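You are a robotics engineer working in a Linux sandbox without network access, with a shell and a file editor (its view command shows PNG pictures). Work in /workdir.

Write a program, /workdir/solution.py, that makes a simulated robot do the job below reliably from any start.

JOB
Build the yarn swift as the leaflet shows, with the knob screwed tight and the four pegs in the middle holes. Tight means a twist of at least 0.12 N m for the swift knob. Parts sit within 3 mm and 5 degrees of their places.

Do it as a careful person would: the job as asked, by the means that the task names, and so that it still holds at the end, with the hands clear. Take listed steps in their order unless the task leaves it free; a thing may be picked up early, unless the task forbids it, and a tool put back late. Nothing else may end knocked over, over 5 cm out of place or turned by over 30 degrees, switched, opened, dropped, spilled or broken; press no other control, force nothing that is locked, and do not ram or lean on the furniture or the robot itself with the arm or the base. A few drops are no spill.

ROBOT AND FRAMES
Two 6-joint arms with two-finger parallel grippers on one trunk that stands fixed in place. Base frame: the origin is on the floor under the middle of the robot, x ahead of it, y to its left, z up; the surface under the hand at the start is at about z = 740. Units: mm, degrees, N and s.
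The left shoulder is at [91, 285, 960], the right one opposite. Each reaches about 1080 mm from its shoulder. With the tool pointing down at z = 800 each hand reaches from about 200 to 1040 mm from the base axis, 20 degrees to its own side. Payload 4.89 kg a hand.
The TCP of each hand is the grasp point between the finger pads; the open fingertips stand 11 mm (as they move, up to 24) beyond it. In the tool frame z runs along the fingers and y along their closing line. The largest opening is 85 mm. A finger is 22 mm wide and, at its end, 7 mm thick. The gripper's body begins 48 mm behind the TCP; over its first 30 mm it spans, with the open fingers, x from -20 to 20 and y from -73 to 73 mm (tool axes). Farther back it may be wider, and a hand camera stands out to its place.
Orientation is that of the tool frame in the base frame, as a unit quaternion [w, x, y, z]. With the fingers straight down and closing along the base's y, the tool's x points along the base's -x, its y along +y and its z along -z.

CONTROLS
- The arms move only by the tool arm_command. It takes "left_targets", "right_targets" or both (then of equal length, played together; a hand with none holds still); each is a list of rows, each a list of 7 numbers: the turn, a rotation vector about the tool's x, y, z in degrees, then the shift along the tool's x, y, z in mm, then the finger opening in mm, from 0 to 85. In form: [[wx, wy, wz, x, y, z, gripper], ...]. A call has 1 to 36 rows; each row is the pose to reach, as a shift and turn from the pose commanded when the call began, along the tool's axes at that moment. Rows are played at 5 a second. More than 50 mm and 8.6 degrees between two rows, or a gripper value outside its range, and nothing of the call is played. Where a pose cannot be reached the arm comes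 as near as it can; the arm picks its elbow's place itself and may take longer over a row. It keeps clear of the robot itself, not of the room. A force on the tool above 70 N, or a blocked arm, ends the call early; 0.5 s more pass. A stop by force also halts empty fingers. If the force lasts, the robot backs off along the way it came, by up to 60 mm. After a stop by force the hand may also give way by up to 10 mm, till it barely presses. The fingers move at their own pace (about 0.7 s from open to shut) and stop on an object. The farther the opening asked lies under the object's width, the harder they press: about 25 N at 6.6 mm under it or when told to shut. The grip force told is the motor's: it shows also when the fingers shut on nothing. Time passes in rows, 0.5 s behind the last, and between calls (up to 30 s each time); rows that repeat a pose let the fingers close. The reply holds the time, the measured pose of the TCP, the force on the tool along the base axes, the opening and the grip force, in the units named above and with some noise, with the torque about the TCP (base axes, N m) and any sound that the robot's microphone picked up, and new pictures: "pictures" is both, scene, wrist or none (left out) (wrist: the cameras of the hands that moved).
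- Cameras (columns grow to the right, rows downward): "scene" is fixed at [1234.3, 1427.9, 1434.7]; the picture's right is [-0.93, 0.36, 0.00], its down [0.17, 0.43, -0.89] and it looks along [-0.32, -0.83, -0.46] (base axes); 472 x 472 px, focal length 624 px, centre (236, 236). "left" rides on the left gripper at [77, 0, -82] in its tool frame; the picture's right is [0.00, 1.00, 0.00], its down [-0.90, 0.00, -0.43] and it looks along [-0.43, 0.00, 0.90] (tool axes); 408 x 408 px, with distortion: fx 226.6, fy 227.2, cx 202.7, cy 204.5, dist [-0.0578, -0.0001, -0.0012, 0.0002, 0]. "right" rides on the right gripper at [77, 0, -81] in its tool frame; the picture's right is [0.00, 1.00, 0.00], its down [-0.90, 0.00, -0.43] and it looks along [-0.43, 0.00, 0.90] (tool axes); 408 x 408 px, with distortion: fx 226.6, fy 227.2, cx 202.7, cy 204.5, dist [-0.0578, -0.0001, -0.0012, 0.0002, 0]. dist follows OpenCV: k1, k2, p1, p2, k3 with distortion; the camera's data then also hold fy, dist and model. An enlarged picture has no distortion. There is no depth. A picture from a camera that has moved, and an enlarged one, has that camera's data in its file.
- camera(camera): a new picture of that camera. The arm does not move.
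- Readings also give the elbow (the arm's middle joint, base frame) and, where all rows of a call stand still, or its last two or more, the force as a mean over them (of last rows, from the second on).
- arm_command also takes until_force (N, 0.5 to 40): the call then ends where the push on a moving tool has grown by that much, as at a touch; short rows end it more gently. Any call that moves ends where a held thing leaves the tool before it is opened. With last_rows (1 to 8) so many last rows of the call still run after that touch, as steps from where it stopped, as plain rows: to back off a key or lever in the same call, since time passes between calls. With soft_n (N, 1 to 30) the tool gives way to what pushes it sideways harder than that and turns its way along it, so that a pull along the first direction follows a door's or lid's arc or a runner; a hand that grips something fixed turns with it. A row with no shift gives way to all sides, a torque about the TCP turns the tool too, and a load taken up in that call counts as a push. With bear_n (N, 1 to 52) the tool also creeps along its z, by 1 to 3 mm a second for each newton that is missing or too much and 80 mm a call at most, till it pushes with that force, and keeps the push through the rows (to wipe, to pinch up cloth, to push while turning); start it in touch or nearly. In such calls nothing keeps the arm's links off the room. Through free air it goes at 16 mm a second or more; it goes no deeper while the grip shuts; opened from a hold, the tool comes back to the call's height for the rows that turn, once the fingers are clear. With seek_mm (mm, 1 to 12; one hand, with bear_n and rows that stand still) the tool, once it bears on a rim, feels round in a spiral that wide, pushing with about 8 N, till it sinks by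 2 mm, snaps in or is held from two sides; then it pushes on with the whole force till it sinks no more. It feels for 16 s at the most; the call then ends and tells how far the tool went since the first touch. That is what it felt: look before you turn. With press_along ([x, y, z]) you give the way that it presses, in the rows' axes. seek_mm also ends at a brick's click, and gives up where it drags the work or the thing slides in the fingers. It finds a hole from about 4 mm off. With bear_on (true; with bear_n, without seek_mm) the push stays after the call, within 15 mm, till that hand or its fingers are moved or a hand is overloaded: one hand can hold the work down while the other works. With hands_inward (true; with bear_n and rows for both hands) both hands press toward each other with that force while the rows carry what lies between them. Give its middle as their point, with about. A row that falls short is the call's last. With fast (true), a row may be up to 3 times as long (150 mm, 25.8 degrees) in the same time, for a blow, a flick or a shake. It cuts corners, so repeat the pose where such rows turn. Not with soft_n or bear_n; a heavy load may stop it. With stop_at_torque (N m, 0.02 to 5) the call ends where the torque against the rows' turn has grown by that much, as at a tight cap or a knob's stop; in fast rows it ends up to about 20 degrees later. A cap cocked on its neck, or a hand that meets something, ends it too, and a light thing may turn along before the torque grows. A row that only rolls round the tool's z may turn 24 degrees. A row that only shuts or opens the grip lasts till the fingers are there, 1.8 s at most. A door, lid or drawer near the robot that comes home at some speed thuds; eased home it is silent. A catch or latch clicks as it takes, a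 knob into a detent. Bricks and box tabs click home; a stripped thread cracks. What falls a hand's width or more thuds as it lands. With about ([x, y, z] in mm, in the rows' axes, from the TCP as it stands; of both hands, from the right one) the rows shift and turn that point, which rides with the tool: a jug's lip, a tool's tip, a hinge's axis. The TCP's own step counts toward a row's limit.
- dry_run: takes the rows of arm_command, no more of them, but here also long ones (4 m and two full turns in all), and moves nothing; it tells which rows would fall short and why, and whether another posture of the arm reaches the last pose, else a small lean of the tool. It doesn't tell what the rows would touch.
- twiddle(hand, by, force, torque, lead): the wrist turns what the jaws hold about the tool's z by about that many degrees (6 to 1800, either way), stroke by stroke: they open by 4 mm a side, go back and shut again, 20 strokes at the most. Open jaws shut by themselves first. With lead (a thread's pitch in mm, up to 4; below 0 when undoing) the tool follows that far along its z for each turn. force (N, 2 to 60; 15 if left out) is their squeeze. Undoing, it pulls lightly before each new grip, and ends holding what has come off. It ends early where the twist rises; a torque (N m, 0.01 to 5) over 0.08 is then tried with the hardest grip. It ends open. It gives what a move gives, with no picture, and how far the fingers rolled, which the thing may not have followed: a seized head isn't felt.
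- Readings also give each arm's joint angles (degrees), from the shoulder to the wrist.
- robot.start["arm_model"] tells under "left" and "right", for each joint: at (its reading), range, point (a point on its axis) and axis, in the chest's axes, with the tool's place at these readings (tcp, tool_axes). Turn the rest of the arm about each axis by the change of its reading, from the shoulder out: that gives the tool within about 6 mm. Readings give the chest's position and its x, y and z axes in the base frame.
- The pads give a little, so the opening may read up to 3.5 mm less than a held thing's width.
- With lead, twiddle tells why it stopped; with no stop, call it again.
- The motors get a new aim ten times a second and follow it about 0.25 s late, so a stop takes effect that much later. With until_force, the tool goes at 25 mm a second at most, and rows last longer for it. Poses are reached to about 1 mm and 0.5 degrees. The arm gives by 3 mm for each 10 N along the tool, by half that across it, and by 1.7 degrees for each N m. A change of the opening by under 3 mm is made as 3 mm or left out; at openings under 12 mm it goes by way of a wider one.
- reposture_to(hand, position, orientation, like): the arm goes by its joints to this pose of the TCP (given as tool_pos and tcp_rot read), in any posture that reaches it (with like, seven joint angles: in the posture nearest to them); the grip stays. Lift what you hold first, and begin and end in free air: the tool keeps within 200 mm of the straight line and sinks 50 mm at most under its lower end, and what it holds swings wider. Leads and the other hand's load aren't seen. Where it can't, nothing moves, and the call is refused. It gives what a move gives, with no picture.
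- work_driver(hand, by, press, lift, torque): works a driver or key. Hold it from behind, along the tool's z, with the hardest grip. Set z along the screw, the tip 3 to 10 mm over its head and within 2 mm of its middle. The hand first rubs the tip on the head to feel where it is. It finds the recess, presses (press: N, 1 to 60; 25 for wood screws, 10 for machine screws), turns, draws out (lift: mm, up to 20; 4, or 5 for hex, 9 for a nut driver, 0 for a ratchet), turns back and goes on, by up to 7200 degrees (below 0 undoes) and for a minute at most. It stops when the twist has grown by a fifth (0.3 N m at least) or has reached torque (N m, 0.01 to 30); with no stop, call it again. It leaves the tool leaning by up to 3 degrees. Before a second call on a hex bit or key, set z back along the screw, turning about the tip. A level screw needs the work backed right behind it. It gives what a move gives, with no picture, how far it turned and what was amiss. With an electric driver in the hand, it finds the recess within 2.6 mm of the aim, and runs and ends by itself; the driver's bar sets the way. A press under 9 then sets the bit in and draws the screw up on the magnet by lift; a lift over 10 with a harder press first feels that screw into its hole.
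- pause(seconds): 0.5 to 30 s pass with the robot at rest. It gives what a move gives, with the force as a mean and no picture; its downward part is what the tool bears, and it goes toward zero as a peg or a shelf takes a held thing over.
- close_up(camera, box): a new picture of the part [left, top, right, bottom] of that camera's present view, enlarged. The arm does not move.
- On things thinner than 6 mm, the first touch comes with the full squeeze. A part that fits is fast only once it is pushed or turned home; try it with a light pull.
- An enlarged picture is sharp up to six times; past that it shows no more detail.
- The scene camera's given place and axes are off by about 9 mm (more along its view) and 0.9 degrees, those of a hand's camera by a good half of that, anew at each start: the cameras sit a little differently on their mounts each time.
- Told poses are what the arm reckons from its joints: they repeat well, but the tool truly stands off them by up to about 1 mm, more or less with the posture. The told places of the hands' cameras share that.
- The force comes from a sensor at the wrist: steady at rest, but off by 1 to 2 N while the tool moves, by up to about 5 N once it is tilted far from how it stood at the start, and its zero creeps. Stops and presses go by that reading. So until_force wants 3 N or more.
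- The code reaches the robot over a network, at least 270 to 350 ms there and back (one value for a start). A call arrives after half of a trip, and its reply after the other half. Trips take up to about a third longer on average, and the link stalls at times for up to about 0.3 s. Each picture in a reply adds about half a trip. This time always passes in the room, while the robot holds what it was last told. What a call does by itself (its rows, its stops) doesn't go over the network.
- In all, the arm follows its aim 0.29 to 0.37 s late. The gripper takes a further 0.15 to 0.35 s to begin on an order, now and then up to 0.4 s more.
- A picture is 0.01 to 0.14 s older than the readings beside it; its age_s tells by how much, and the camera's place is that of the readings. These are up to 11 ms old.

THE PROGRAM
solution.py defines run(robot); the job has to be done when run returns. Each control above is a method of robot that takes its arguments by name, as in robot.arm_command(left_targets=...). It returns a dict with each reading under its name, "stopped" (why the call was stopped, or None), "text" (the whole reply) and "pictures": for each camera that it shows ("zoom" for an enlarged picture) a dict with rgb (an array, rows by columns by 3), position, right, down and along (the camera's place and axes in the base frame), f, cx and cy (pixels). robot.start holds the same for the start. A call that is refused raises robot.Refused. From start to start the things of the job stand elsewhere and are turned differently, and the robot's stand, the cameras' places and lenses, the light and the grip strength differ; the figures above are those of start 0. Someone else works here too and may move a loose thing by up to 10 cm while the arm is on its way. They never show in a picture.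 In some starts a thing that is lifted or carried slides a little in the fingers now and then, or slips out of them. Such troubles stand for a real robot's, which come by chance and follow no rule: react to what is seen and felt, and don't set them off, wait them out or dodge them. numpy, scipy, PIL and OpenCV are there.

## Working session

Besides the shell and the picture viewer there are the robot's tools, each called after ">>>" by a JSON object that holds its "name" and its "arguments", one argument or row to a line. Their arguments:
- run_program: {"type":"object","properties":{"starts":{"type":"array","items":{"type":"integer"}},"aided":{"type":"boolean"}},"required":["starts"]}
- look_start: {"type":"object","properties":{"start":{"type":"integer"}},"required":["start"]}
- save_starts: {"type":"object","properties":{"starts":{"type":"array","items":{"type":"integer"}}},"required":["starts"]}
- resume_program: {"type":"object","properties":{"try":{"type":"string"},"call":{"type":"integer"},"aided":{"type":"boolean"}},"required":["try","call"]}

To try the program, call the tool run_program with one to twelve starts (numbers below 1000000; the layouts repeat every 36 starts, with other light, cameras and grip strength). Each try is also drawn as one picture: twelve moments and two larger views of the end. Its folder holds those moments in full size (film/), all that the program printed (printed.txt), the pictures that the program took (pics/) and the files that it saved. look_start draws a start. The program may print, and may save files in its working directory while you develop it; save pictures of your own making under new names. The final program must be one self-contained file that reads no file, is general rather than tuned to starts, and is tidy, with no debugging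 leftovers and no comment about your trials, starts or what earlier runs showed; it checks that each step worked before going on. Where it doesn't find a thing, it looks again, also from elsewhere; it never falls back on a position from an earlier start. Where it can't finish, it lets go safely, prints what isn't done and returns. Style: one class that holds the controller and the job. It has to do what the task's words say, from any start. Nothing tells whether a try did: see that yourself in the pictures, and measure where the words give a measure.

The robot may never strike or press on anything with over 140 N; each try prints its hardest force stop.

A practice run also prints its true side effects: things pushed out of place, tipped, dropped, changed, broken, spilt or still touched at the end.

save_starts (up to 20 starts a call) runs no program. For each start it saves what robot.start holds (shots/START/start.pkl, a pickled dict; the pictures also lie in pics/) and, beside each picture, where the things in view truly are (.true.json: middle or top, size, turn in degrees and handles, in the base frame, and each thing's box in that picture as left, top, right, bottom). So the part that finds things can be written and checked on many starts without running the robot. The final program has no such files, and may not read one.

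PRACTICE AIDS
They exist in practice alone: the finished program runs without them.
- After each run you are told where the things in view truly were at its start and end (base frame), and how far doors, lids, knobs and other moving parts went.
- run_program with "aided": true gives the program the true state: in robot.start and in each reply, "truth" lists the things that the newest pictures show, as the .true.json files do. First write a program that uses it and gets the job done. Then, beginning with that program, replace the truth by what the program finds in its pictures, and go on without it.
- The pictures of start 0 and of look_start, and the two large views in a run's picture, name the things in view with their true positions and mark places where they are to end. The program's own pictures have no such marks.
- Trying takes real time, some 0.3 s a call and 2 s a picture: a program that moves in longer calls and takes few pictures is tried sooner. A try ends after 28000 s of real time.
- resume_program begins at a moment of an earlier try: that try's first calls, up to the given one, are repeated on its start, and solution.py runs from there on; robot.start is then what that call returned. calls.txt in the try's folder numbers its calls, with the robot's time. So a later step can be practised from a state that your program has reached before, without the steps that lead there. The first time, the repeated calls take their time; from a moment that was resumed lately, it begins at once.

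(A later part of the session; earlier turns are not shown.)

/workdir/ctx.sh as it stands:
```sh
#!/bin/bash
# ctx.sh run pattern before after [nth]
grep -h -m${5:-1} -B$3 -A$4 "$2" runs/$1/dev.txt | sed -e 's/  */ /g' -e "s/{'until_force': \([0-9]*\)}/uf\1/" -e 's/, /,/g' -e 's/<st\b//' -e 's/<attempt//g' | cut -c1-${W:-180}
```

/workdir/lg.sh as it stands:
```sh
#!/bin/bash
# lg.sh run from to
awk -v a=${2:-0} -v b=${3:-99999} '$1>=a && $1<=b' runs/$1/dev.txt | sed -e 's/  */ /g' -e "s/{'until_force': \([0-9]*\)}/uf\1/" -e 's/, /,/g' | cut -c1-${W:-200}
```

View /workdir/runs/063_start197/film.png

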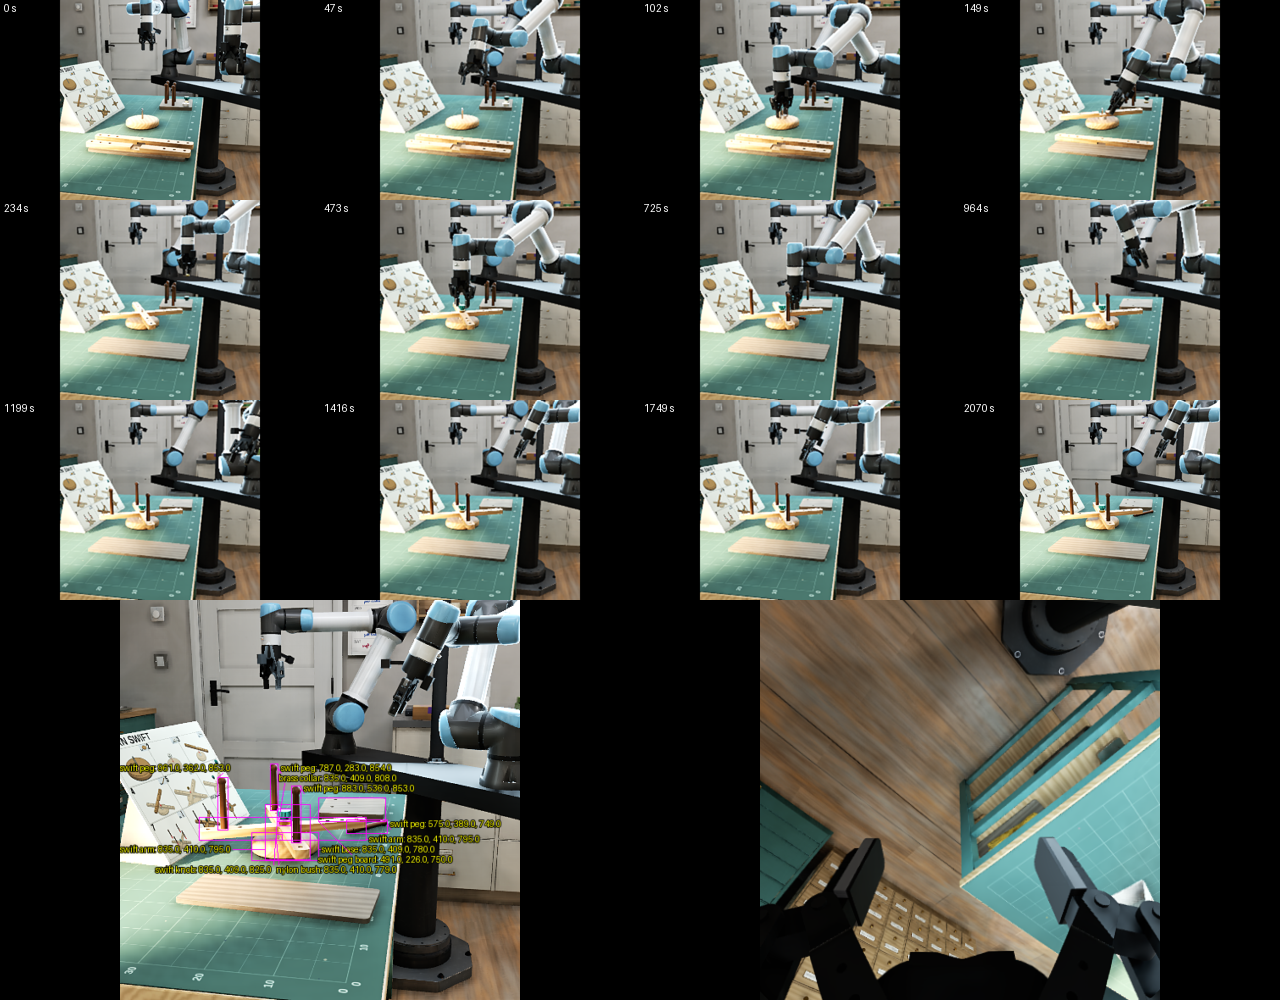

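```bash
cd /workdir && grep -n '!!!!!\|=====' runs/063_start197/dev.txt | tail -14; W=190 ./ctx.sh 063_start197 'does not stand in its hole' 22 3
```

```text
172: 488.2 ===== peg 1 in a middle hole
196: 536.6 ===== peg 2 in a middle hole
226: 599.3 ===== peg 3 in a middle hole
251: 653.1 !!!!! RuntimeError('the peg does not stand in its hole')
313: 862.2 ===== peg 4 in a middle hole
328: 900.6 !!!!! RuntimeError('the peg has left the fingers')
366:1248.8 !!!!! RuntimeError('no peg is left in the board')
401:1565.0 !!!!! RuntimeError('no peg is left in the board')
448:1820.1 !!!!! RuntimeError('the hand does not get where it should')
466:1878.1 !!!!! RuntimeError('the hand does not get where it should')
483:1939.2 !!!!! RuntimeError('the hand does not get where it should')
501:1999.8 !!!!! RuntimeError('the hand does not get where it should')
518:2058.2 !!!!! RuntimeError('the hand does not get where it should')
519:2058.2 ===== hands clear
 609.7 cmd set_fingers<fetch_peg<fit_peg [432.6,262.0,994.4] [120. 0. 25.] g 38.0 F [0.8,1.4,-0.4] 
 614.8 cmd travel<fetch_peg<fit_peg [479.8,205.2,925.9] [120. 0. 3.] g 38.0 F [-0.1,0.2,0.2] uf12 
 616.8 cmd travel<fetch_peg<fit_peg [485.7,199.0,917.2] [120. 0. -0.] g 38.0 F [0.2,0.2,0.5] uf12 
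 616.8 fit#422 fetch_peg [(80,'seated peg')] m0.99 n1 [486.3 199.1 865.5] d [ 0.3 -0.1 -0.5] [-0.1 0.1 -0. ]
 619.4 cmd settle<take<take [486.3,198.4,917.2] [120. 0. -0.] g 38.0 F [0.4,0.2,0.0] 
 621.0 cmd settle<take<take [487.0,199.2,917.3] [120. -0. 0.] g 38.0 F [0.4,0.3,0.2] 
 624.6 cmd take<take<fetch_peg [486.2,199.6,871.4] [120. 0. -0.] g 38.0 F [0.3,0.4,0.3] uf5 
 626.7 cmd set_fingers<take<take [486.1,199.6,871.4] [120. 0. -0.] g 18.2 F [0.1,0.1,0.4] 
 629.7 cmd fetch_peg<fit_peg<build [485.9,199.8,895.5] [120. 0. -0.] g 18.2 F [0.2,0.2,-0.3] uf10 load [486.2 199.3 889.6] 
 630.9 cmd travel<aim_peg<fit_peg [485.6,199.3,925.7] [120. 0. -0.] g 18.2 F [0.5,0.4,-0.3] load [485.9 198.8 919.8] 
 634.2 cmd travel<aim_peg<fit_peg [783.2,289.0,959.7] [120. -0. -0.] g 18.2 F [0.6,0.2,0.2] load [783.5 288.6 953.8] 
 634.2 check_peg 81 True 143 m0.78 [ 0.4 0.7 -13.6] [-0.1 2.7 0. ]
 634.2 fit#566 fit_built_arms [(81,'arm')] m0.62 n1 [835. 407.8 786.4] d [ 0.9 -1.4 -0.2] [ 0. 0. -0.3]
 634.2 fit#567 fit_built_arms [(81,'arm')] m0.80 n5 [834.3 409.1 785.4] d [-0.4 0.3 -1.2] [0. 0. 0.2]
 634.2 fit#568 aim_peg [(81,'peg'),(82,'peg')] m0.71 n2 [783.9 289.3 940.7] d [0. 0. 0.5] [-0. -1. 0.]
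 634.2 fit#569 aim_peg [(82,'arm')] m1.00 n3 [834.9 408.8 786.4] d [-0. -0.7 -0.3] [ 0. 0. -0.1]
 642.7 cmd settle<lower_peg<insert_peg [785.1,283.1,954.7] [120. -0. 1.] g 18.2 F [0.2,0.7,0.2] load [786.1 282.9 935.7] 
 644.2 cmd settle<lower_peg<insert_peg [785.9,282.2,953.5] [120. -0. 1.] g 18.2 F [0.4,0.4,-0.1] load [786.9 282. 934.5] 
 648.6 cmd lower_peg<insert_peg<fit_peg [786.7,282.7,927.5] [120. -0. 1.] g 18.2 F [0.7,0.5,1.7] uf4 TOUCH load [787.7 282.5 908.5] 
 651.0 cmd set_fingers<release<fit_peg [786.6,282.8,927.0] [120. 0. 1.] g 33.3 F [0.5,0.4,0.2] 
 653.1 cmd release<fit_peg<build [786.1,283.0,976.7] [120. 0. 1.] g 33.3 F [0.2,0.6,0.2] 
 653.1 fit#570 peg_stands [(84,'seated peg')] m0.35 n0 [789.5 283.1 913.1] d [3. 0.3 2.9] [ 0.5 -0.8 0. ]
 653.1 !!!!! RuntimeError('the peg does not stand in its hole')
 657.2 cmd travel<look_down<overviews [743.3,473.9,1013.7] [144. -0. 25.] g 33.3 F [0.8,1.1,-0.6] 
 659.7 cmd set_fingers<look_down<overviews [743.4,473.8,1013.5] [144. -0. 25.] g 85.1 F [0.8,1.1,-0.8] 
 662.3 cmd travel<look_down<overviews [745.0,474.1,1013.7] [144. -0. 25.] g 85.1 F [0.7,1.7,-0.8] 
```

```bash
cd /workdir && cat src/c_move.py; sed -n '/def build/,$p' src/d_job.py
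```

```text
    # ------------------------------------------------------------------ moving

    def pose(self):
        w, x, y, z = self.reading['left_tcp_rot']
        return np.array(self.reading['left_tool_pos'], float), Rotation.from_quat([x, y, z, w]).as_matrix()

    def gap(self):
        return self.reading['left_finger_gap']

    def attitude(self):
        yaw, roll, lean = Rotation.from_matrix(self.pose()[1] * [-1, 1, -1]).as_euler('ZXY', degrees=True)
        joints = self.reading['left_joint angles']
        wound = joints[6] - joints[0]
        return np.array([wound + (yaw - wound + 180) % 360 - 180, roll, lean])

    def pan(self, point):
        """The way the arm points when its wrist is over this point."""
        way = (point - self.shoulder)[:2]
        return self.bearing(way) + np.degrees(np.arcsin(134 / max(np.linalg.norm(way), 140)))

    def wrist(self, p, attitude):
        """The middle of the first wrist joint for a pose of the hand, and the way the arm points."""
        along = self.axes(attitude)[:, 2]
        pan = self.pan(p - 242 * along)
        link = np.cross(along, self.heading(pan + 90))
        return p - 242 * along - 100 * link / np.linalg.norm(link), pan

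    def reach(self, p, attitude):
        """How much farther the arm could stretch, or fold, from this pose."""
        wrist, pan = self.wrist(p, attitude)
        stretch = 811 - np.hypot((wrist - self.shoulder) @ self.heading(pan), wrist[2] - self.shoulder[2])
        return min(stretch, np.linalg.norm((p - 242 * self.axes(attitude)[:, 2] - self.shoulder)[:2]) - 185)

    def posture(self, p, attitude, spare=0):
        """The attitude with its yaw wound into the wrist's range; None if the pose is out of reach."""
        pan = self.wrist(p, attitude)[1]
        twist = (attitude[0] - pan + 180) % 360 - 180
        if abs(twist) > 163 or self.reach(p, attitude) < spare:
            return None
        return np.array([pan + twist, attitude[1], attitude[2]])

    def command(self, rows, **options):
        """Plays rows of (turn, shift). True if the touch asked for ended them."""
        targets = [[*map(float, row), self.opening] for row in rows]
        self.reading = self.robot.arm_command(left_targets=targets, **options)
        stopped = self.reading['stopped']
        touched = bool(stopped) and 'as was asked' in stopped
        if self.held and stopped and not touched:
            self.reading = self.robot.pause(seconds=1.5)
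        if self.held and not self.grips(self.held.kind):
            lost, self.held = self.in_hand(), None
            self.reading = self.robot.pause(seconds=1.5)
            self.loose[lost.kind] = self.thing(lost.kind, np.r_[lost.p[:2], self.table],
                                               self.turned(self.bearing(lost.R[:, 0])))
            raise RuntimeError(f'the {lost.kind} has left the fingers')
        if stopped and not touched and 'seek_mm' not in options:
            raise RuntimeError(f'the arm was stopped: {stopped}')
        return touched

    def grips(self, kind):
        width = self.SIZE[kind][1]
        least = (0.8 if width > 20 else 0.55) * width
        return self.reading['left_grasp_force'] > 5 and least < self.gap() < width + 4

    def move(self, p=None, attitude=None, pace=40, rest=2, **options):
        """A straight move; pace is the longest row. True if the touch asked for ended it."""
        (p0, R0), a0 = self.pose(), self.attitude()
        shift = np.zeros(3) if p is None else p - p0
        turn = np.zeros(3) if attitude is None else attitude - a0
        count = int(max(np.linalg.norm(shift) / pace, abs(turn).sum() / 8)) + 1
        parts = (np.arange(count) + 0.5) / count if count > 2 else np.arange(1, count) / count
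        way = [(p0 + k * shift, self.axes(a0 + k * turn)) for k in [*parts, 1]]
        while way:
            piece, way = way[:21], way[21:]
            rows = [[*Rotation.from_matrix(R0.T @ R).as_rotvec(degrees=True), *R0.T @ (q - p0)] for q, R in piece]
            if self.command(rows + rows[-1:] * (0 if way else rest), **options):
                return True
            p0, R0 = piece[-1]
            if np.linalg.norm(self.pose()[0] - p0) > 15:
                raise RuntimeError('the hand does not get where it should')
        return False

    def lift(self, height, **options):
        return self.move(self.pose()[0] + height * UP, **options)

    def settle(self, p, attitude):
        """Goes to a pose in free air and takes out what the arm misses it by."""
        self.move(p, attitude, pace=25)
        if np.linalg.norm(self.pose()[0] - p) > 0.4:
            self.move(p, attitude)
        if np.linalg.norm(self.pose()[0] - p) > 3:
            raise RuntimeError('the hand does not get where it should')

    def set_fingers(self, opening):
        if opening == 0 or abs(opening - self.gap()) > 2:
            self.opening = float(opening)
            self.command(np.zeros((3, 6)))

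    def move_right(self, p, attitude, opening):
        """A straight move of the right hand, which else only waits. True if it got there."""
        w, x, y, z = self.reading['right_tcp_rot']
        back = Rotation.from_quat([x, y, z, w]).inv()
        turn = (back * Rotation.from_matrix(self.axes(attitude))).as_rotvec(degrees=True)
        shift = back.apply(p - self.reading['right_tool_pos'])
        count = int(max(np.linalg.norm(shift) / 25, np.linalg.norm(turn) / 7)) + 1
        rows = [[*map(float, np.r_[turn, shift] * min(k / count, 1)), opening] for k in range(1, count + 5)]
        self.reading = self.robot.arm_command(right_targets=rows)
        return np.linalg.norm(p - self.reading['right_tool_pos']) < 5

    def park_right_hand(self):
        self.move_right(self.shoulder * [1, -1, 1] + [320, 0, 120], (0, 0, 0), 85)

    def cloud(self, thing):
        """Points on a thing's surface."""
        length, width, height = self.SIZE[thing.kind]
        if thing.kind == 'peg':
            points = np.vstack([self.ring(9, z, count=6) for z in np.arange(8, -self.SHOULDER, -10)])
        elif 'arm' in thing.kind:
            points = self.corners([np.linspace(-190, 190, 48), (-width / 2, 0, width / 2), (0, height)])
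        else:
            points = np.vstack([self.ring(k * length / 2, height, count=length // 3) for k in (0.5, 1)])
        if thing.kind == 'base':
            points = np.vstack([points, self.ring(76, 12), np.outer(np.arange(40, self.SPINDLE + 1, 8), UP)])
        return thing.p + points @ thing.R.T

    def obstacles(self, *besides):
        """Points on all that is known to stand about."""
        things = (self.base, *self.built.values(), *self.loose.values(), *self.pegs, *self.seated.values())
        clouds = [self.cloud(thing) for thing in things if thing and all(thing is not other for other in besides)]
        return np.vstack([self.leaflet, *self.bumps, *clouds])

    @staticmethod
    def box_distance(points, box):
        low, high = np.array(box, float).T
        return np.linalg.norm(np.maximum(np.maximum(low - points, points - high), 0), axis=1).min(initial=1e3)

    def clearance(self, p, attitude, gap, points, load=None):
        """How near the hand and wrist, and the load if one is given, come to the points and the table."""
        R = self.axes(attitude)
        half, tip = gap / 2, self.fingertip(gap)
        knuckles = min(half + 53, 73)
        body = [((-20, 20), (-knuckles, knuckles), (-105, -45)), ((-39, 39), (0, 39), (-300, -90)),
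                ((-54, 0), (0, 17), (-120, -84)), ((0, 98), (0, 16), (-125, -79))]
        fingers = [((-11, 11), (half, half + 8), (tip - 39, tip)), ((-11, 11), (half, half + 14), (tip - 39, tip - 6)),
                   ((-16, 16), (half, half + 26), (tip - 55, tip - 33))]
        local = (points[np.linalg.norm(points - p, axis=1) < 330] - p) @ R
        folded = np.column_stack([local[:, 0], abs(local[:, 1]), local[:, 2]])
        room = min(self.box_distance(folded, box) for box in body + fingers)
        room = min(room, p[2] - self.table - 5 + min((self.corners(box) @ R[2]).min() for box in body))
        wrist, pan = self.wrist(p, attitude)
        if wrist[2] < self.table + 260:
            axle = ((0, 0), (0, 140), (0, 0))
            room = min(room, self.box_distance((points - wrist) @ self.turned(pan), axle) - 62)
        if load:
            lowest = p[2] + ((load.p + self.corners(self.box(load.kind)) @ load.R.T) @ R[2]).min()
            room = min(room, self.box_distance((local - load.p) @ load.R, self.box(load.kind)),
                       max(lowest - self.table - 15, 8))
        return room

    def nearer(self, p, pull):
        """The point drawn toward the shoulder, if it lies far out, where the arm cannot rise high."""
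        inward = (self.shoulder - p) * [1, 1, 0]
        far = np.linalg.norm(inward)
        return p + inward / far * np.clip(far - 600, 0, pull)

    def route(self, p, attitude):
        """Poses on the shortest way up, across and down that stays in reach and clear of everything.

        A load rather goes higher than nearer to the robot, where the table ends.
        """
        p0, a0, points = self.pose()[0], self.attitude(), self.obstacles()
        heights, best = range(0, 241, 30), (-np.inf, None)
        ways = itertools.product(heights, heights, (0, 50, 100, 200))
        for rise, fall, pull in sorted(ways, key=lambda way: np.dot(way, (1, 1, 4 if self.held else 1))):
            start, end = p0 + rise * UP, p + fall * UP
            stops = [(start, a0), (self.nearer(start, pull), a0), (self.nearer(end, pull), attitude), (end, attitude)]
            room = 15
            for q, a in self.poses_along(stops):
                room = min(room, self.clearance(q, a, self.gap(), points, self.held))
                room -= 100 * (self.reach(q, a) < min(self.reach(p0, a0), 0) - 3)
                if room <= best[0]:
                    break
            else:
                best = room, stops
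                if room >= 15:
                    break
        return best[1] + [(p, attitude)]

    @staticmethod
    def poses_along(stops):
        for (p0, a0), (p1, a1) in zip(stops, stops[1:]):
            count = int(max(np.linalg.norm(p1 - p0) / 15, abs(a1 - a0).sum() / 5)) + 1
            for k in np.linspace(0, 1, count):
                yield p0 + k * (p1 - p0), a0 + k * (a1 - a0)

    def travel(self, p, attitude):
        """Goes to a pose by a clear route. Where it comes down close by something, it feels its way."""
        last = self.pose()[0], self.attitude()
        close = self.clearance(p, attitude, self.gap(), self.obstacles()) < 25
        for q, a in self.route(p, attitude):
            there = np.array_equal(q, p)
            feel = dict(until_force=12) if there and close and q[2] < last[0][2] - 10 else {}
            if np.linalg.norm(q - last[0]) > 1 or abs(a - last[1]).max() > 0.5:
                if self.move(q, a, pace=5 if feel else 35 if self.held else 45, rest=2 * there, **feel):
                    raise self.setback('the hand met something on its way down')
            last = q, a

    def setback(self, words):
        """The error for a failure in the present pose, which later tries will rather not take."""
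        self.setbacks.append((self.pose()[0], self.attitude()))
        return RuntimeError(words)

    def awkwardness(self, p, attitude, gap, points, headroom):
        """What speaks against a pose: little reach to spare, little room. Infinite if it cannot be done."""
        if self.posture(p, attitude) is None or self.reach(p + headroom * UP, attitude) < 0:
            return np.inf
        room = self.clearance(p, attitude, gap, points)
        if room <= 0:
            return np.inf
        return max(12 - self.reach(p, attitude), 0) / 6 + 1.5 * max(14 - room, 0) + 50 * (room < 3)

    def best_pose(self, offers, gap, points, headroom):
        """Of offers (cost, place, attitude, ...) the cheapest that is in reach and has room, or None."""
        best, least, yaw = None, np.inf, self.attitude()[0]
        for cost, p, attitude, *rest in offers:
            attitude = self.posture(p, attitude) if cost < least else None
            if attitude is not None:
                cost += abs(attitude[0] - yaw) / 90 + self.awkwardness(p, attitude, gap, points, headroom)
                cost += 20 * sum(np.linalg.norm((p - q)[:2]) < 15 and abs(attitude - a).sum() < 25
                                 for q, a in self.setbacks)
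                if cost < least:
                    best, least = (p, attitude, *rest), cost
        return best

    def best_hold(self, offers, width, gap, points):
        """The best of offers for taking a thing of this width, with nothing else between the pads."""
        free = [offer for offer in offers if self.clearance(*offer[1:3], width, points) > 0]
        return self.best_pose(free, gap, points, 45)

    def carrying(self, p, yaw):
        """The pose of the hand, turned to yaw, in which the load stands upright at p."""
        up = self.held.R[:, 2]
        attitude = np.array([yaw, np.degrees(np.arcsin(up[1])), np.degrees(np.arctan2(up[0], -up[2]))])
        return p - self.axes(attitude) @ self.held.p, attitude

    def take(self, thing, p, attitude, short=4):
        """From just over a thing: goes down round it, or so much short of that, shuts, and notes how it lies."""
        self.settle(np.r_[p[:2], self.pose()[0][2]], attitude)
        if self.move(p, attitude, pace=5, until_force=5):
            if self.pose()[0][2] > p[2] + short:
                tips = self.corners([(-6, 6), (-self.gap() / 2 - 4, self.gap() / 2 + 4), [self.fingertip(self.gap())]])
                self.bumps.append(self.pose()[0] + tips @ self.pose()[1].T)
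                raise self.setback(f'the fingers met something beside the {thing.kind}')
            self.lift(1)
        self.set_fingers(0)
        if not self.grips(thing.kind):
            self.set_fingers(self.SIZE[thing.kind][1] + 16)
            raise self.setback(f'the fingers missed the {thing.kind}')
        self.note_in_hand(thing)
        # The pads centre the thing and square it to themselves.
        middle = self.held.p + self.held.R[:, 2] * self.SIZE[thing.kind][2] / 2
        up = self.held.R[:, 2] * [1, 0, 1]
        up /= np.linalg.norm(up)
        self.held.R = np.column_stack([np.cross([0, -1, 0], up), [0, -1, 0], up])
        self.held.p = middle * [1, 0, 1] - up * self.SIZE[thing.kind][2] / 2
        self.taken_at = self.pose()[0], self.attitude()
        self.loose.pop(thing.kind, None)

    def release(self, back=45):
        """Opens a little and draws the fingers off the thing, which is returned as it was left."""
        thing, self.held = self.in_hand(), None
        self.set_fingers(self.SIZE[thing.kind][1] + 14)
        p, R = self.pose()
        self.move(p + back * np.cross(R[:, 1], np.cross(UP, R[:, 1])), pace=20)
        return thing

    def put_down(self, p, attitude):
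        """Sets the load down where the hand, in this pose, has it on its support."""
        attitude = self.posture(p, attitude, -10)
        if attitude is None:
            raise RuntimeError(f'the place for the {self.held.kind} is out of reach')
        self.travel(p + 30 * UP, attitude)
        self.settle(p + 22 * UP, attitude)
        self.lift(-50, pace=3, until_force=4)
        thing = self.release()
        self.loose[thing.kind] = thing

    def put_back(self):
        if self.held:
            self.put_down(*self.taken_at)

    def draw_out(self):
        """Lifts the load, after sliding it out from under whatever is over it."""
        p, attitude, points = self.pose()[0] + 2 * UP, self.attitude(), self.obstacles()

        def room(way):
            stops = [(p + way / 8, attitude), (p + way, attitude), (p + way + 70 * UP, attitude)]
            return min(min(self.clearance(q, a, self.gap(), points, self.held), self.reach(q, a) + 8, 6)
                       for q, a in self.poses_along(stops))

        ways = [np.zeros(3)] + [far * self.heading(way) for far in (25, 50, 90, 140) for way in range(0, 360, 30)]
        way = max(ways, key=lambda way: room(way) - np.linalg.norm(way) / 100)
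        if way.any():
            self.lift(2, rest=0)
            self.move(p + way, pace=6, until_force=8)
        self.lift(40, pace=6, until_force=10)
    def build(self):
        steps = [('finding the parts', lambda again: self.get_bearings()),
                 ('bush on the spindle', partial(self.fit_disc, 'bush')),
                 ('lower arm on the spindle', partial(self.fit_arm, 'lower arm')),
                 ('upper arm crosswise', partial(self.fit_arm, 'upper arm')),
                 ('collar on the spindle', partial(self.fit_disc, 'collar')),
                 ('knob screwed tight', self.screw_knob)]
        steps += [(f'peg {count} in a middle hole', partial(self.fit_peg, count)) for count in range(1, 5)]
        while steps and self.attempt(*steps[0]):
            steps.pop(0)
        self.attempt('hands clear', self.withdraw)
        print('not done: ' + '; '.join(name for name, _ in steps) if steps else 'The swift is built.')

    def withdraw(self, again):
        """Puts back what the hand still holds, or failing that sets it down, and takes the hand away."""
        self.draw_back()
        if self.held and again:
            self.lift(self.table - self.pose()[0][2], pace=4, until_force=4)
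            self.release()
        self.put_back()
        self.look_down(self.sweep()[0])
```

```bash
cd /workdir && W=150 ./lg.sh 063_start197 662 1250 | cut -c1-150 | head -120
```

```text
 662.3 cmd travel<look_down<overviews [745.0,474.1,1013.7] [144. -0. 25.] g 85.1 F [0.7,1.7,-0.8] 
 662.3 fit#575 peg_stands [(87,'seated peg')] m0.39 n0 [704.9 464.5 910.2] d [-4.5 6.3 0.1] [1.3 2.7 0. ]
 662.3 fit#576 peg_stands [(88,'seated peg')] m0.22 n0 [785.8 285.7 909.3] d [-0.8 2.1 -0.9] [0.8 1.3 0. ]
 669.3 cmd travel<look_down<overviews [758.8,378.2,1031.9] [-18. -0. 25.] g 85.1 F [0.6,0.4,1.1] 
 673.4 cmd travel<look_down<overviews [767.5,314.9,1044.4] [-126. -0. 25.] g 85.1 F [0.3,-0.3,0.1] 
 673.4 fit#577 peg_stands [(90,'seated peg')] m0.18 n0 [706.2 463. 913. ] d [-3.2 4.8 2.8] [3.3 0.3 0. ]
 673.4 fit#578 peg_stands [(91,'seated peg')] m0.30 n0 [780. 285.3 908. ] d [-6.5 1.7 -2.1] [-0.8 0.9 0. ]
 680.4 cmd travel<look_down<overviews [735.1,339.0,994.2] [36. -0. 25.] g 85.1 F [0.4,1.0,0.9] 
 684.3 cmd travel<look_down<overviews [715.5,354.4,962.9] [135. 0. 25.] g 85.1 F [0.9,1.4,-0.5] 
 696.2 cmd travel<look_down<measure_fallen [741.0,450.4,924.0] [143. -0. 25.] g 85.1 F [0.6,1.6,-0.7] 
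 705.4 cmd travel<look_down<open_mat [593.4,572.6,1034.3] [156. -0. 25.] g 85.1 F [0.9,1.2,-0.8] 
 708.7 cmd travel<look_down<open_mat [666.7,340.3,1033.6] [133. 0. 25.] g 85.1 F [1.1,1.9,-0.7] 
 711.6 cmd set_fingers<take_from_side<fetch_fallen_peg [666.6,340.3,1033.6] [133. 0. 25.] g 33.3 F [1.0,1.4,-0.7] 
 716.8 cmd travel<take_from_side<fetch_fallen_peg [695.1,347.9,936.2] [125. 0. 14.] g 33.3 F [0.6,0.9,-0.5] uf12 
 722.0 cmd travel<take_from_side<fetch_fallen_peg [724.2,357.9,835.1] [117. 0. 3.] g 33.3 F [0.6,0.2,0.1] uf12 
 724.6 cmd travel<take_from_side<fetch_fallen_peg [731.7,359.7,809.8] [116. -0. 0.] g 33.3 F [0.2,0.0,0.3] uf12 
 724.6 fit#720 take_from_side [(98,'peg')] m0.59 n1 [710.2 406.1 748.4] d [0. 0. 0.5] [0.1 0.1 0. ]
 726.7 cmd settle<take<take [731.6,361.1,809.6] [116. 0. -0.] g 33.3 F [0.3,0.0,0.1] 
 730.3 cmd take<take<take_from_side [731.8,361.1,764.2] [116. 0. -0.] g 33.3 F [0.0,0.2,-0.1] uf5 
 732.4 cmd set_fingers<take<take [732.4,361.1,764.6] [116. 0. -0.] g 14.5 F [0.3,0.5,2.5] 
 733.9 cmd draw_out<take_from_side<fetch_fallen_peg [732.3,361.3,765.5] [116. 0. -0.] g 14.5 F [0.2,0.3,-0.3] load [710.6 406.5 749.3] 
 736.5 cmd draw_out<take_from_side<fetch_fallen_peg [710.9,373.5,766.9] [116. 0. -0.] g 14.5 F [0.3,0.4,-0.2] uf8 load [689.2 418.7 750.7] 
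 739.6 cmd draw_out<take_from_side<fetch_fallen_peg [710.9,373.6,806.6] [116. 0. -0.] g 14.5 F [0.3,0.0,-0.5] uf10 load [689.2 418.8 790.4] 
 740.8 cmd travel<put_down<set_aside [710.4,373.6,836.4] [116. 0. -0.] g 14.5 F [0.6,0.1,-0.2] load [688.7 418.8 820.3] 
 742.9 cmd travel<put_down<set_aside [635.1,387.6,796.8] [120. -0. 0.] g 14.5 F [0.2,0.2,-0.3] load [610.1 431. 780.2] 
 744.5 cmd settle<put_down<set_aside [635.3,387.7,787.9] [120. -0. -0.] g 14.5 F [0.3,0.0,0.4] load [610.2 431.1 771.7] 
 746.1 cmd settle<put_down<set_aside [635.6,386.3,789.1] [120. -0. -0.] g 14.5 F [0.3,0.2,0.0] load [610.5 429.7 772.9] 
 749.1 cmd put_down<set_aside<fetch_fallen_peg [635.3,386.2,764.6] [120. -0. -0.] g 14.5 F [-0.2,0.0,1.1] uf4 TOUCH load [610.2 429.6 748.4] 
 751.1 cmd set_fingers<release<put_down [635.3,386.2,764.5] [120. -0. -0.] g 32.7 F [0.2,0.3,0.1] 
 753.3 cmd release<put_down<set_aside [635.6,386.3,810.0] [120. -0. -0.] g 32.7 F [0.2,0.0,-0.2] 
 756.3 cmd travel<look_down<overviews [522.9,481.2,962.9] [150. -0. 25.] g 32.7 F [0.4,1.4,-1.2] 
 758.4 cmd set_fingers<look_down<overviews [522.9,481.2,963.0] [150. -0. 25.] g 85.1 F [0.6,1.4,-1.3] 
 780.5 cmd travel<look_down<overviews [540.0,388.8,1012.1] [-13. -0. 25.] g 85.1 F [0.7,0.1,1.4] 
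 784.6 cmd travel<look_down<overviews [551.8,328.0,1044.6] [-120. -0. 25.] g 85.1 F [0.4,0.0,-0.4] 
 799.6 cmd travel<look_down<measure_fallen [603.3,417.0,970.9] [41. 0. 25.] g 85.1 F [0.4,0.4,0.8] 
 803.7 cmd travel<look_down<measure_fallen [637.4,475.6,923.7] [147. -0. 25.] g 85.1 F [1.0,1.2,-1.1] 
 812.6 cmd travel<look_down<measure_fallen [484.9,395.5,923.3] [141. -0. 25.] g 85.1 F [0.9,1.3,-1.0] 
 821.5 cmd set_fingers<take_from_side<fetch_fallen_peg [485.0,395.5,923.3] [141. -0. 25.] g 33.3 F [1.2,1.6,-1.2] 
 826.7 cmd travel<take_from_side<fetch_fallen_peg [556.6,419.4,855.8] [129. 0. 35.] g 33.3 F [0.9,2.0,-1.1] uf12 
 831.0 cmd travel<take_from_side<fetch_fallen_peg [606.3,436.0,807.5] [120. -0. 42.] g 33.3 F [1.5,2.7,-0.6] uf12 
 831.0 fit#1079 take_from_side [(108,'peg')] m0.61 n1 [608.9 428.7 744.4] d [-1.4 -1.2 -0.1] [ 0.9 -0.1 -0. ]
 833.0 cmd settle<take<take [604.8,436.1,807.5] [120. 0. 42.] g 33.3 F [1.3,2.6,-0.8] 
 836.3 cmd take<take<take_from_side [604.5,436.1,764.9] [119. -0. 42.] g 33.3 F [1.8,2.8,0.4] uf5 TOUCH 
 837.8 cmd take<take<take_from_side [604.6,436.0,765.9] [119. -0. 42.] g 33.3 F [1.4,2.4,-1.0] 
 839.7 cmd set_fingers<take<take [604.6,436.0,765.9] [119. -0. 42.] g 18.5 F [1.5,2.3,-0.5] 
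 843.1 cmd draw_out<take_from_side<fetch_fallen_peg [604.5,435.8,805.8] [119. -0. 42.] g 18.5 F [1.6,2.3,-1.4] uf10 load [608.6 428.4 784.3] 
 847.1 cmd travel<aim_peg<fit_peg [792.6,267.0,1019.7] [110. -0. -50.] g 18.5 F [0.8,-0.3,1.8] load [ 785.3 287.5 1011.9] 
 848.8 cmd travel<aim_peg<fit_peg [793.0,267.0,960.2] [110. 0. -50.] g 18.5 F [1.1,-0.8,2.4] load [785.6 287.5 952.5] 
 848.8 check_peg 109 True 1 m0.93 [-0.4 -0.1 -0.6] [ 1.2 -0.5 -0. ]
 848.8 fit#1081 fit_built_arms [(109,'arm')] m0.92 n2 [835.2 408.2 785.9] d [ 0.4 -1.2 -0.8] [0. 0. 0.3]
 848.8 fit#1082 fit_built_arms [(109,'arm')] m0.71 n4 [834.9 409.5 785.3] d [-0.1 0.4 -1.4] [0. 0. 0.5]
 848.8 fit#1083 aim_peg [(109,'peg'),(110,'peg')] m0.92 n2 [785.2 287.4 951.9] d [0. 0. 0.] [ 0. -0.3 -0. ]
 848.8 fit#1084 aim_peg [(110,'arm')] m1.00 n3 [835.2 408.8 786.3] d [-0.5 -0.5 -0.4] [ 0. 0. -0.]
 851.9 cmd settle<lower_peg<insert_peg [795.6,262.8,943.5] [110. 1. -50.] g 18.5 F [1.0,-0.9,2.3] load [787.6 283.2 935.2] 
 853.4 cmd settle<lower_peg<insert_peg [796.0,261.2,943.5] [110. 1. -51.] g 18.5 F [1.1,-0.8,2.3] load [787.9 281.7 935.5] 
 858.1 cmd lower_peg<insert_peg<fit_peg [795.5,261.1,913.3] [110. 1. -51.] g 18.5 F [0.6,-0.3,3.9] uf4 TOUCH load [787.5 281.6 905.3] 
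 860.0 cmd set_fingers<release<fit_peg [796.0,261.5,912.4] [110. 1. -51.] g 32.7 F [0.7,-0.7,2.1] 
 862.2 cmd release<fit_peg<build [796.8,262.0,962.6] [110. 1. -51.] g 32.7 F [0.5,-0.5,2.3] 
 862.2 fit#1085 peg_stands [(112,'seated peg')] m0.92 n1 [786.2 284.9 909.2] d [-1.3 2.4 -0.9] [-1. -0.6 0. ]
 862.2 ===== peg 4 in a middle hole
 867.0 cmd travel<look_down<overviews [440.7,229.4,993.3] [117. -0. 25.] g 32.7 F [1.4,1.6,-0.8] 
 869.3 cmd set_fingers<look_down<overviews [440.7,229.4,993.2] [117. -0. 25.] g 84.8 F [0.8,1.5,-0.7] 
 872.3 cmd set_fingers<fetch_peg<fit_peg [440.7,229.4,993.2] [117. -0. 25.] g 38.0 F [0.7,1.4,-0.6] 
 877.5 cmd travel<fetch_peg<fit_peg [475.6,157.3,935.0] [119. 0. 6.] g 38.0 F [1.1,0.6,-0.4] uf12 
 880.3 cmd travel<fetch_peg<fit_peg [487.3,134.4,916.6] [120. -0. -0.] g 38.0 F [0.7,0.3,-0.2] uf12 
 880.3 fit#1088 fetch_peg [(115,'seated peg')] m1.00 n1 [488.2 134.7 865.5] d [ 0.4 0.2 -0.4] [0. 0.1 0. ]
 882.9 cmd settle<take<take [488.5,134.6,916.6] [120. -0. -0.] g 38.0 F [0.5,0.6,-0.2] 
 886.4 cmd take<take<fetch_peg [488.1,135.0,871.5] [120. -0. -0.] g 38.0 F [0.5,0.7,-0.1] uf5 
 888.6 cmd set_fingers<take<take [488.2,135.1,871.6] [120. 0. 0.] g 18.2 F [0.3,0.9,-0.1] 
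 891.6 cmd fetch_peg<fit_peg<build [487.7,134.8,895.1] [120. 0. 0.] g 18.2 F [0.7,0.4,-0.9] uf10 load [487.8 134.5 889. ] 
 892.8 cmd travel<aim_peg<fit_peg [487.7,135.4,925.3] [120. 0. 0.] g 18.2 F [0.0,0.4,-0.7] load [487.8 135.1 919.2] 
 898.2 pause [684.2,426.6,957.1] 0.0 None []
 900.6 pause [684.2,426.6,957.1] 0.0 None []
 900.6 cmd travel<aim_peg<fit_peg [684.2,426.6,957.1] [120. -0. -0.] g 0.0 F [0.1,0.4,-0.4] 
 900.6 !!!!! RuntimeError('the peg has left the fingers')
 902.7 cmd set_fingers<draw_back<build [684.2,426.6,957.1] [120. -0. -0.] g 30.0 F [0.2,0.6,-0.4] 
 905.7 cmd travel<look_down<overviews [745.0,473.9,1014.0] [144. 0. 25.] g 30.0 F [0.9,1.6,-1.2] 
 908.0 cmd set_fingers<look_down<overviews [744.9,473.9,1013.9] [144. 0. 25.] g 85.1 F [1.2,1.6,-1.0] 
 908.0 fit#1090 peg_stands [(118,'seated peg')] m0.39 n0 [705.3 464. 910.3] d [-3.9 6.4 0.2] [2.8 0.9 0. ]
 915.2 cmd travel<look_down<overviews [757.7,378.0,1031.5] [-19. -0. 25.] g 85.1 F [0.8,0.0,0.8] 
 919.3 cmd travel<look_down<overviews [767.4,314.3,1044.1] [-126. -0. 25.] g 85.1 F [0.6,0.2,0.0] 
 919.3 fit#1091 peg_stands [(120,'seated peg')] m0.18 n0 [706.1 463.2 913.7] d [-3.1 5.6 3.5] [2.6 0.9 0. ]
 925.5 cmd travel<look_down<overviews [668.7,411.7,996.2] [34. 0. 25.] g 85.1 F [0.8,0.5,0.6] 
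 929.9 cmd travel<look_down<overviews [598.7,480.5,963.1] [148. -0. 25.] g 85.1 F [0.8,1.2,-1.6] 
 943.1 cmd travel<look_down<measure_fallen [575.6,305.6,924.5] [130. -0. 25.] g 85.1 F [0.8,2.1,-1.3] 
 951.8 cmd travel<look_down<measure_fallen [511.4,457.2,922.9] [148. -0. 25.] g 85.1 F [1.3,1.6,-1.3] 
 963.8 cmd travel<look_down<overviews [578.6,378.8,995.9] [-15. -1. 25.] g 85.1 F [0.6,0.6,0.9] 
 967.9 cmd travel<look_down<overviews [622.7,327.5,1044.0] [-122. -0. 25.] g 85.1 F [-0.1,0.8,-0.4] 
 995.7 cmd travel<look_down<overviews [620.0,484.1,1038.4] [38. -0. 25.] g 85.1 F [0.7,1.0,-0.1] 
1000.2 cmd travel<look_down<overviews [618.4,602.4,1034.0] [158. 0. 25.] g 85.1 F [0.8,1.5,-1.2] 
1025.3 cmd travel<look_down<overviews [450.3,456.3,1033.3] [148. -0. 25.] g 85.1 F [1.0,2.1,-1.4] 
1036.7 cmd travel<look_down<measure_fallen [587.5,308.6,923.8] [130. 0. 25.] g 85.1 F [0.8,2.2,-1.1] 
1043.8 cmd travel<look_down<measure_fallen [489.7,448.8,924.5] [148. -0. 25.] g 85.1 F [1.3,1.7,-1.3] 
1051.4 cmd travel<look_down<overviews [694.6,402.3,1034.0] [138. 0. 25.] g 85.1 F [0.6,1.9,-1.3] 
1069.3 cmd travel<look_down<measure_fallen [569.3,300.5,923.0] [129. -0. 25.] g 85.1 F [1.0,2.3,-1.1] 
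1078.2 cmd travel<look_down<measure_fallen [515.9,453.8,923.3] [148. 0. 25.] g 85.1 F [0.7,1.9,-1.4] 
1087.4 cmd travel<look_down<overviews [417.5,314.2,1033.8] [127. 0. 25.] g 85.1 F [1.2,2.4,-1.3] 
1111.7 cmd travel<look_down<overviews [658.2,400.0,1033.9] [138. 0. 25.] g 85.1 F [1.2,2.0,-1.2] 
1137.3 cmd travel<look_down<overviews [849.5,600.4,1033.9] [151. 0. 25.] g 85.1 F [0.8,1.8,-1.5] 
1143.8 cmd travel<look_down<overviews [742.4,132.7,1033.2] [116. -0. 25.] g 85.1 F [0.9,2.4,-1.0] 
1167.9 cmd travel<look_down<measure_fallen [511.0,456.1,921.5] [148. 0. 25.] g 85.1 F [1.2,2.1,-1.4] 
1176.8 cmd travel<look_down<measure_fallen [577.2,304.2,924.2] [130. -0. 25.] g 85.1 F [1.0,2.6,-1.4] 
1186.8 cmd travel<look_down<overviews [455.7,72.9,1033.4] [100. -0. 25.] g 85.1 F [1.5,2.1,-0.9] 
1199.4 cmd travel<look_down<overviews [504.3,664.7,1033.8] [170. 0. 25.] g 85.1 F [1.1,1.9,-1.3] 
1218.3 cmd travel<look_down<overviews [741.9,857.7,1033.6] [171. -0. 25.] g 85.1 F [1.1,2.0,-0.9] 
1224.8 cmd travel<look_down<overviews [418.9,313.2,1032.5] [127. 0. 25.] g 85.1 F [1.2,2.0,-1.1] 
1228.2 cmd travel<look_down<overviews [657.5,400.4,1035.0] [138. -0. 25.] g 85.1 F [0.8,2.4,-1.5] 
1232.0 cmd travel<look_down<overviews [850.4,599.7,1033.9] [152. -0. 25.] g 85.1 F [0.7,2.0,-1.5] 
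1236.4 cmd travel<look_down<overviews [740.5,133.7,1034.1] [116. -0. 25.] g 85.1 F [1.1,2.6,-1.4] 
1239.9 cmd travel<look_down<overviews [455.4,74.8,1033.7] [99. -0. 25.] g 85.1 F [1.6,2.0,-1.0] 
1245.2 cmd travel<look_down<overviews [503.4,664.7,1034.2] [170. -0. 25.] g 85.1 F [1.1,1.9,-1.0] 
1248.8 cmd travel<look_down<overviews [741.1,858.8,1032.3] [171. -0. 25.] g 85.1 F [0.9,1.9,-1.3] 
1248.8 !!!!! RuntimeError('no peg is left in the board')
```

```bash
cd /workdir && W=170 ./lg.sh 063_start197 1565 1880
```

```text
1565.0 cmd travel<look_down<overviews [741.9,858.8,1034.4] [172. -0. 25.] g 85.1 F [1.3,1.9,-1.2] 
1565.0 !!!!! RuntimeError('no peg is left in the board')
1569.0 cmd travel<look_down<overviews [743.9,474.3,1015.3] [144. -0. 25.] g 85.1 F [1.3,1.9,-1.9] 
1571.6 cmd travel<look_down<overviews [745.4,474.7,1013.3] [144. -0. 25.] g 85.1 F [1.2,2.3,-1.7] 
1571.6 fit#5340 peg_stands [(236,'seated peg')] m0.26 n0 [704.9 464.3 909.4] d [-4.3 6.4 -0.8] [2.8 0.7 0. ]
1577.9 cmd travel<look_down<overviews [758.2,377.9,1032.9] [-19. -0. 26.] g 85.1 F [0.6,0.9,0.8] 
1582.0 cmd travel<look_down<overviews [766.3,314.0,1044.0] [-126. -0. 25.] g 85.1 F [0.7,0.7,-0.8] 
1582.0 fit#5341 peg_stands [(238,'seated peg')] m0.15 n0 [706.1 462.3 913.5] d [-3.1 4.4 3.3] [2.3 1.9 0. ]
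1588.3 cmd travel<look_down<overviews [759.1,407.5,996.0] [37. -1. 25.] g 85.1 F [0.8,1.6,0.2] 
1592.4 cmd travel<look_down<overviews [754.0,468.8,963.9] [144. -0. 25.] g 85.1 F [1.5,2.1,-1.7] 
1612.1 cmd travel<look_down<measure_fallen [551.3,289.9,924.6] [128. -0. 25.] g 85.1 F [1.5,2.4,-1.8] 
1621.0 cmd travel<look_down<measure_fallen [508.5,445.5,923.7] [147. 0. 25.] g 85.1 F [1.1,2.4,-1.9] 
1632.9 cmd travel<look_down<overviews [660.1,369.3,993.7] [-13. -0. 25.] g 85.1 F [0.7,1.0,0.5] 
1637.2 cmd travel<look_down<overviews [767.6,314.4,1043.8] [-125. -0. 25.] g 85.1 F [0.9,1.0,-0.9] 
1661.5 cmd travel<look_down<overviews [777.1,478.5,1037.8] [37. 0. 25.] g 85.1 F [1.1,1.5,-0.5] 
1665.8 cmd travel<look_down<overviews [784.3,594.0,1034.2] [152. -0. 25.] g 85.1 F [1.3,2.2,-1.6] 
1677.0 cmd travel<look_down<overviews [603.2,454.3,1034.1] [144. 0. 25.] g 85.1 F [1.6,2.2,-1.8] 
1701.4 cmd travel<look_down<overviews [840.9,380.7,1033.9] [136. 0. 25.] g 85.1 F [1.0,2.4,-1.9] 
1716.9 cmd travel<look_down<overviews [417.4,315.4,1032.0] [126. -0. 25.] g 85.1 F [1.9,2.8,-1.5] 
1729.3 cmd travel<look_down<measure_fallen [577.6,302.4,923.6] [130. -0. 25.] g 85.1 F [1.2,2.4,-1.5] 
1737.5 cmd travel<look_down<measure_fallen [518.3,456.3,924.4] [148. 0. 25.] g 85.1 F [0.9,2.3,-1.9] 
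1745.5 cmd travel<look_down<open_mat [593.4,573.5,1033.0] [157. -0. 25.] g 85.1 F [1.1,2.1,-1.7] 
1748.7 cmd travel<look_down<open_mat [665.6,340.1,1035.6] [133. 0. 26.] g 85.1 F [1.3,2.7,-1.6] 
1751.4 cmd set_fingers<take_from_side<fetch_fallen_peg [665.6,340.1,1035.7] [133. 0. 26.] g 32.7 F [1.3,2.5,-1.5] 
1756.8 cmd travel<take_from_side<fetch_fallen_peg [608.6,317.7,807.7] [12. 0. -1.] g 32.7 F [0.9,1.2,-0.8] 
1756.8 fit#6654 take_from_side [(267,'peg')] m0.79 n1 [559.4 306.8 745.9] d [-0.4 0.8 0.4] [-0.1 -0.3 -0. ]
1759.0 cmd settle<take<take [608.7,317.8,807.7] [13. -0. -0.] g 32.7 F [1.0,1.2,-0.5] 
1760.5 cmd settle<take<take [607.0,317.4,807.8] [12. 0. -1.] g 32.7 F [0.9,1.3,-0.9] 
1763.8 cmd take<take<take_from_side [608.1,317.4,763.9] [13. -0. -1.] g 32.7 F [0.9,1.1,0.0] uf5 TOUCH 
1765.3 cmd take<take<take_from_side [607.7,317.7,764.7] [13. -0. -1.] g 32.7 F [1.3,1.2,-0.8] 
1767.3 cmd set_fingers<take<take [607.7,317.7,764.6] [13. -0. -1.] g 14.5 F [1.2,1.1,-0.9] 
1770.7 cmd draw_out<take_from_side<fetch_fallen_peg [608.0,317.6,804.9] [13. -0. -1.] g 14.5 F [0.9,1.2,-1.4] uf10 load [559.8 306.6 786.2] 
1772.9 cmd travel<put_down<set_aside [569.1,388.4,797.8] [ 0. -0. 0.] g 14.5 F [1.0,1.1,-1.1] load [519.3 388.3 780. ] 
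1774.5 cmd settle<put_down<set_aside [568.3,389.0,790.4] [-0. 0. 0.] g 14.5 F [1.0,1.0,-0.9] load [518.5 389.1 772.4] 
1776.0 cmd settle<put_down<set_aside [569.1,388.4,789.4] [ 0. -0. 0.] g 14.5 F [0.7,1.1,-1.1] load [519.3 388.3 771.5] 
1779.0 cmd put_down<set_aside<fetch_fallen_peg [569.7,388.8,765.4] [ 0. -0. 0.] g 14.5 F [1.0,1.1,-0.7] uf4 TOUCH load [519.9 388.7 747.6] 
1780.9 cmd set_fingers<release<put_down [569.7,388.7,765.4] [ 0. -0. 0.] g 32.7 F [1.2,1.2,-0.7] 
1783.1 cmd release<put_down<set_aside [569.4,388.9,810.5] [ 0. -0. 0.] g 32.7 F [1.0,1.1,-1.2] 
1788.3 cmd travel<look_down<overviews [443.8,437.6,953.9] [138. -0. 23.] g 32.7 F [1.5,2.6,-1.9] 
1790.1 cmd travel<look_down<overviews [434.6,441.4,964.4] [148. -0. 25.] g 32.7 F [1.5,2.6,-2.0] 
1792.2 cmd set_fingers<look_down<overviews [434.7,441.4,964.4] [148. -0. 25.] g 85.1 F [1.5,2.4,-1.8] 
1803.1 cmd travel<look_down<measure_fallen [508.4,361.9,923.9] [136. -0. 25.] g 85.1 F [1.2,3.0,-1.5] 
1811.3 cmd set_fingers<take_from_side<fetch_fallen_peg [508.3,362.0,923.9] [136. -0. 25.] g 33.3 F [1.3,3.0,-1.8] 
1814.6 cmd travel<take_from_side<fetch_fallen_peg [508.6,389.5,809.2] [180. 0. 50.] g 33.3 F [1.6,3.0,-1.5] 
1814.6 fit#6796 take_from_side [(272,'peg')] m0.86 n1 [518.4 388.7 747. ] d [-1.7 -0.1 0.4] [-0. -0.2 0. ]
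1816.7 cmd settle<take<take [507.1,389.1,809.2] [180. 0. 50.] g 33.3 F [1.7,3.0,-1.6] 
1818.2 cmd settle<take<take [507.9,388.5,809.2] [180. -0. 50.] g 33.3 F [1.9,3.3,-1.6] 
1820.1 cmd take<take<take_from_side [507.7,388.4,796.5] [180. -0. 51.] g 33.3 F [1.7,3.1,-1.9] uf5 ["left hand out of reach,approached as far as the arm can: row 5 (row 5
1820.1 !!!!! RuntimeError('the hand does not get where it should')
1825.5 cmd draw_back<build<run [507.7,388.4,870.4] [180. 0. 50.] g 33.3 F [1.6,3.3,-2.1] uf10 
1828.6 cmd travel<look_down<overviews [744.2,475.3,1014.7] [144. 0. 25.] g 33.3 F [1.0,2.1,-1.7] 
1830.8 cmd set_fingers<look_down<overviews [744.1,475.4,1014.7] [144. 0. 25.] g 85.1 F [1.2,2.1,-1.6] 
1833.3 cmd travel<look_down<overviews [744.9,474.4,1013.6] [144. -1. 25.] g 85.1 F [1.3,2.5,-1.7] 
1833.3 fit#6802 peg_stands [(275,'seated peg')] m0.36 n0 [707. 466.4 912.5] d [-2.1 8.3 2.3] [1.7 1.6 0. ]
1839.6 cmd travel<look_down<overviews [758.5,378.5,1031.9] [-18. -1. 25.] g 85.1 F [1.3,1.2,0.0] 
1843.7 cmd travel<look_down<overviews [767.3,314.9,1044.7] [-125. 0. 25.] g 85.1 F [0.9,1.2,-0.7] 
1843.7 fit#6803 peg_stands [(277,'seated peg')] m0.16 n0 [706.4 463.5 913.8] d [-2.7 5.4 3.6] [2.5 0.9 0. ]
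1850.0 cmd travel<look_down<overviews [571.3,390.1,997.6] [35. 0. 25.] g 85.1 F [0.9,1.1,0.2] 
1854.3 cmd travel<look_down<overviews [432.8,443.5,964.1] [148. 0. 25.] g 85.1 F [1.1,2.5,-1.5] 
1861.4 cmd travel<look_down<measure_fallen [508.5,362.6,923.3] [136. 0. 25.] g 85.1 F [1.0,2.4,-1.6] 
1869.2 cmd set_fingers<take_from_side<fetch_fallen_peg [508.3,362.6,923.3] [136. 0. 25.] g 33.3 F [1.1,2.4,-1.4] 
1872.6 cmd travel<take_from_side<fetch_fallen_peg [508.7,388.4,808.8] [180. -0. 51.] g 33.3 F [1.6,3.2,-1.8] 
1872.6 fit#6901 take_from_side [(282,'peg')] m0.89 n1 [518.5 388.9 746.9] d [-1.2 0.1 0.3] [-0. -0.2 -0. ]
1874.7 cmd settle<take<take [507.9,389.2,809.1] [180. 0. 50.] g 33.3 F [1.5,2.9,-1.9] 
1876.2 cmd settle<take<take [507.9,389.1,809.0] [180. 0. 50.] g 33.3 F [1.6,2.7,-1.9] 
1878.1 cmd take<take<take_from_side [507.6,389.1,794.6] [180. -0. 51.] g 33.3 F [1.8,2.7,-1.0] uf5 ["left hand out of reach,approached as far as the arm can: row 5 (row 5
1878.1 !!!!! RuntimeError('the hand does not get where it should')
```

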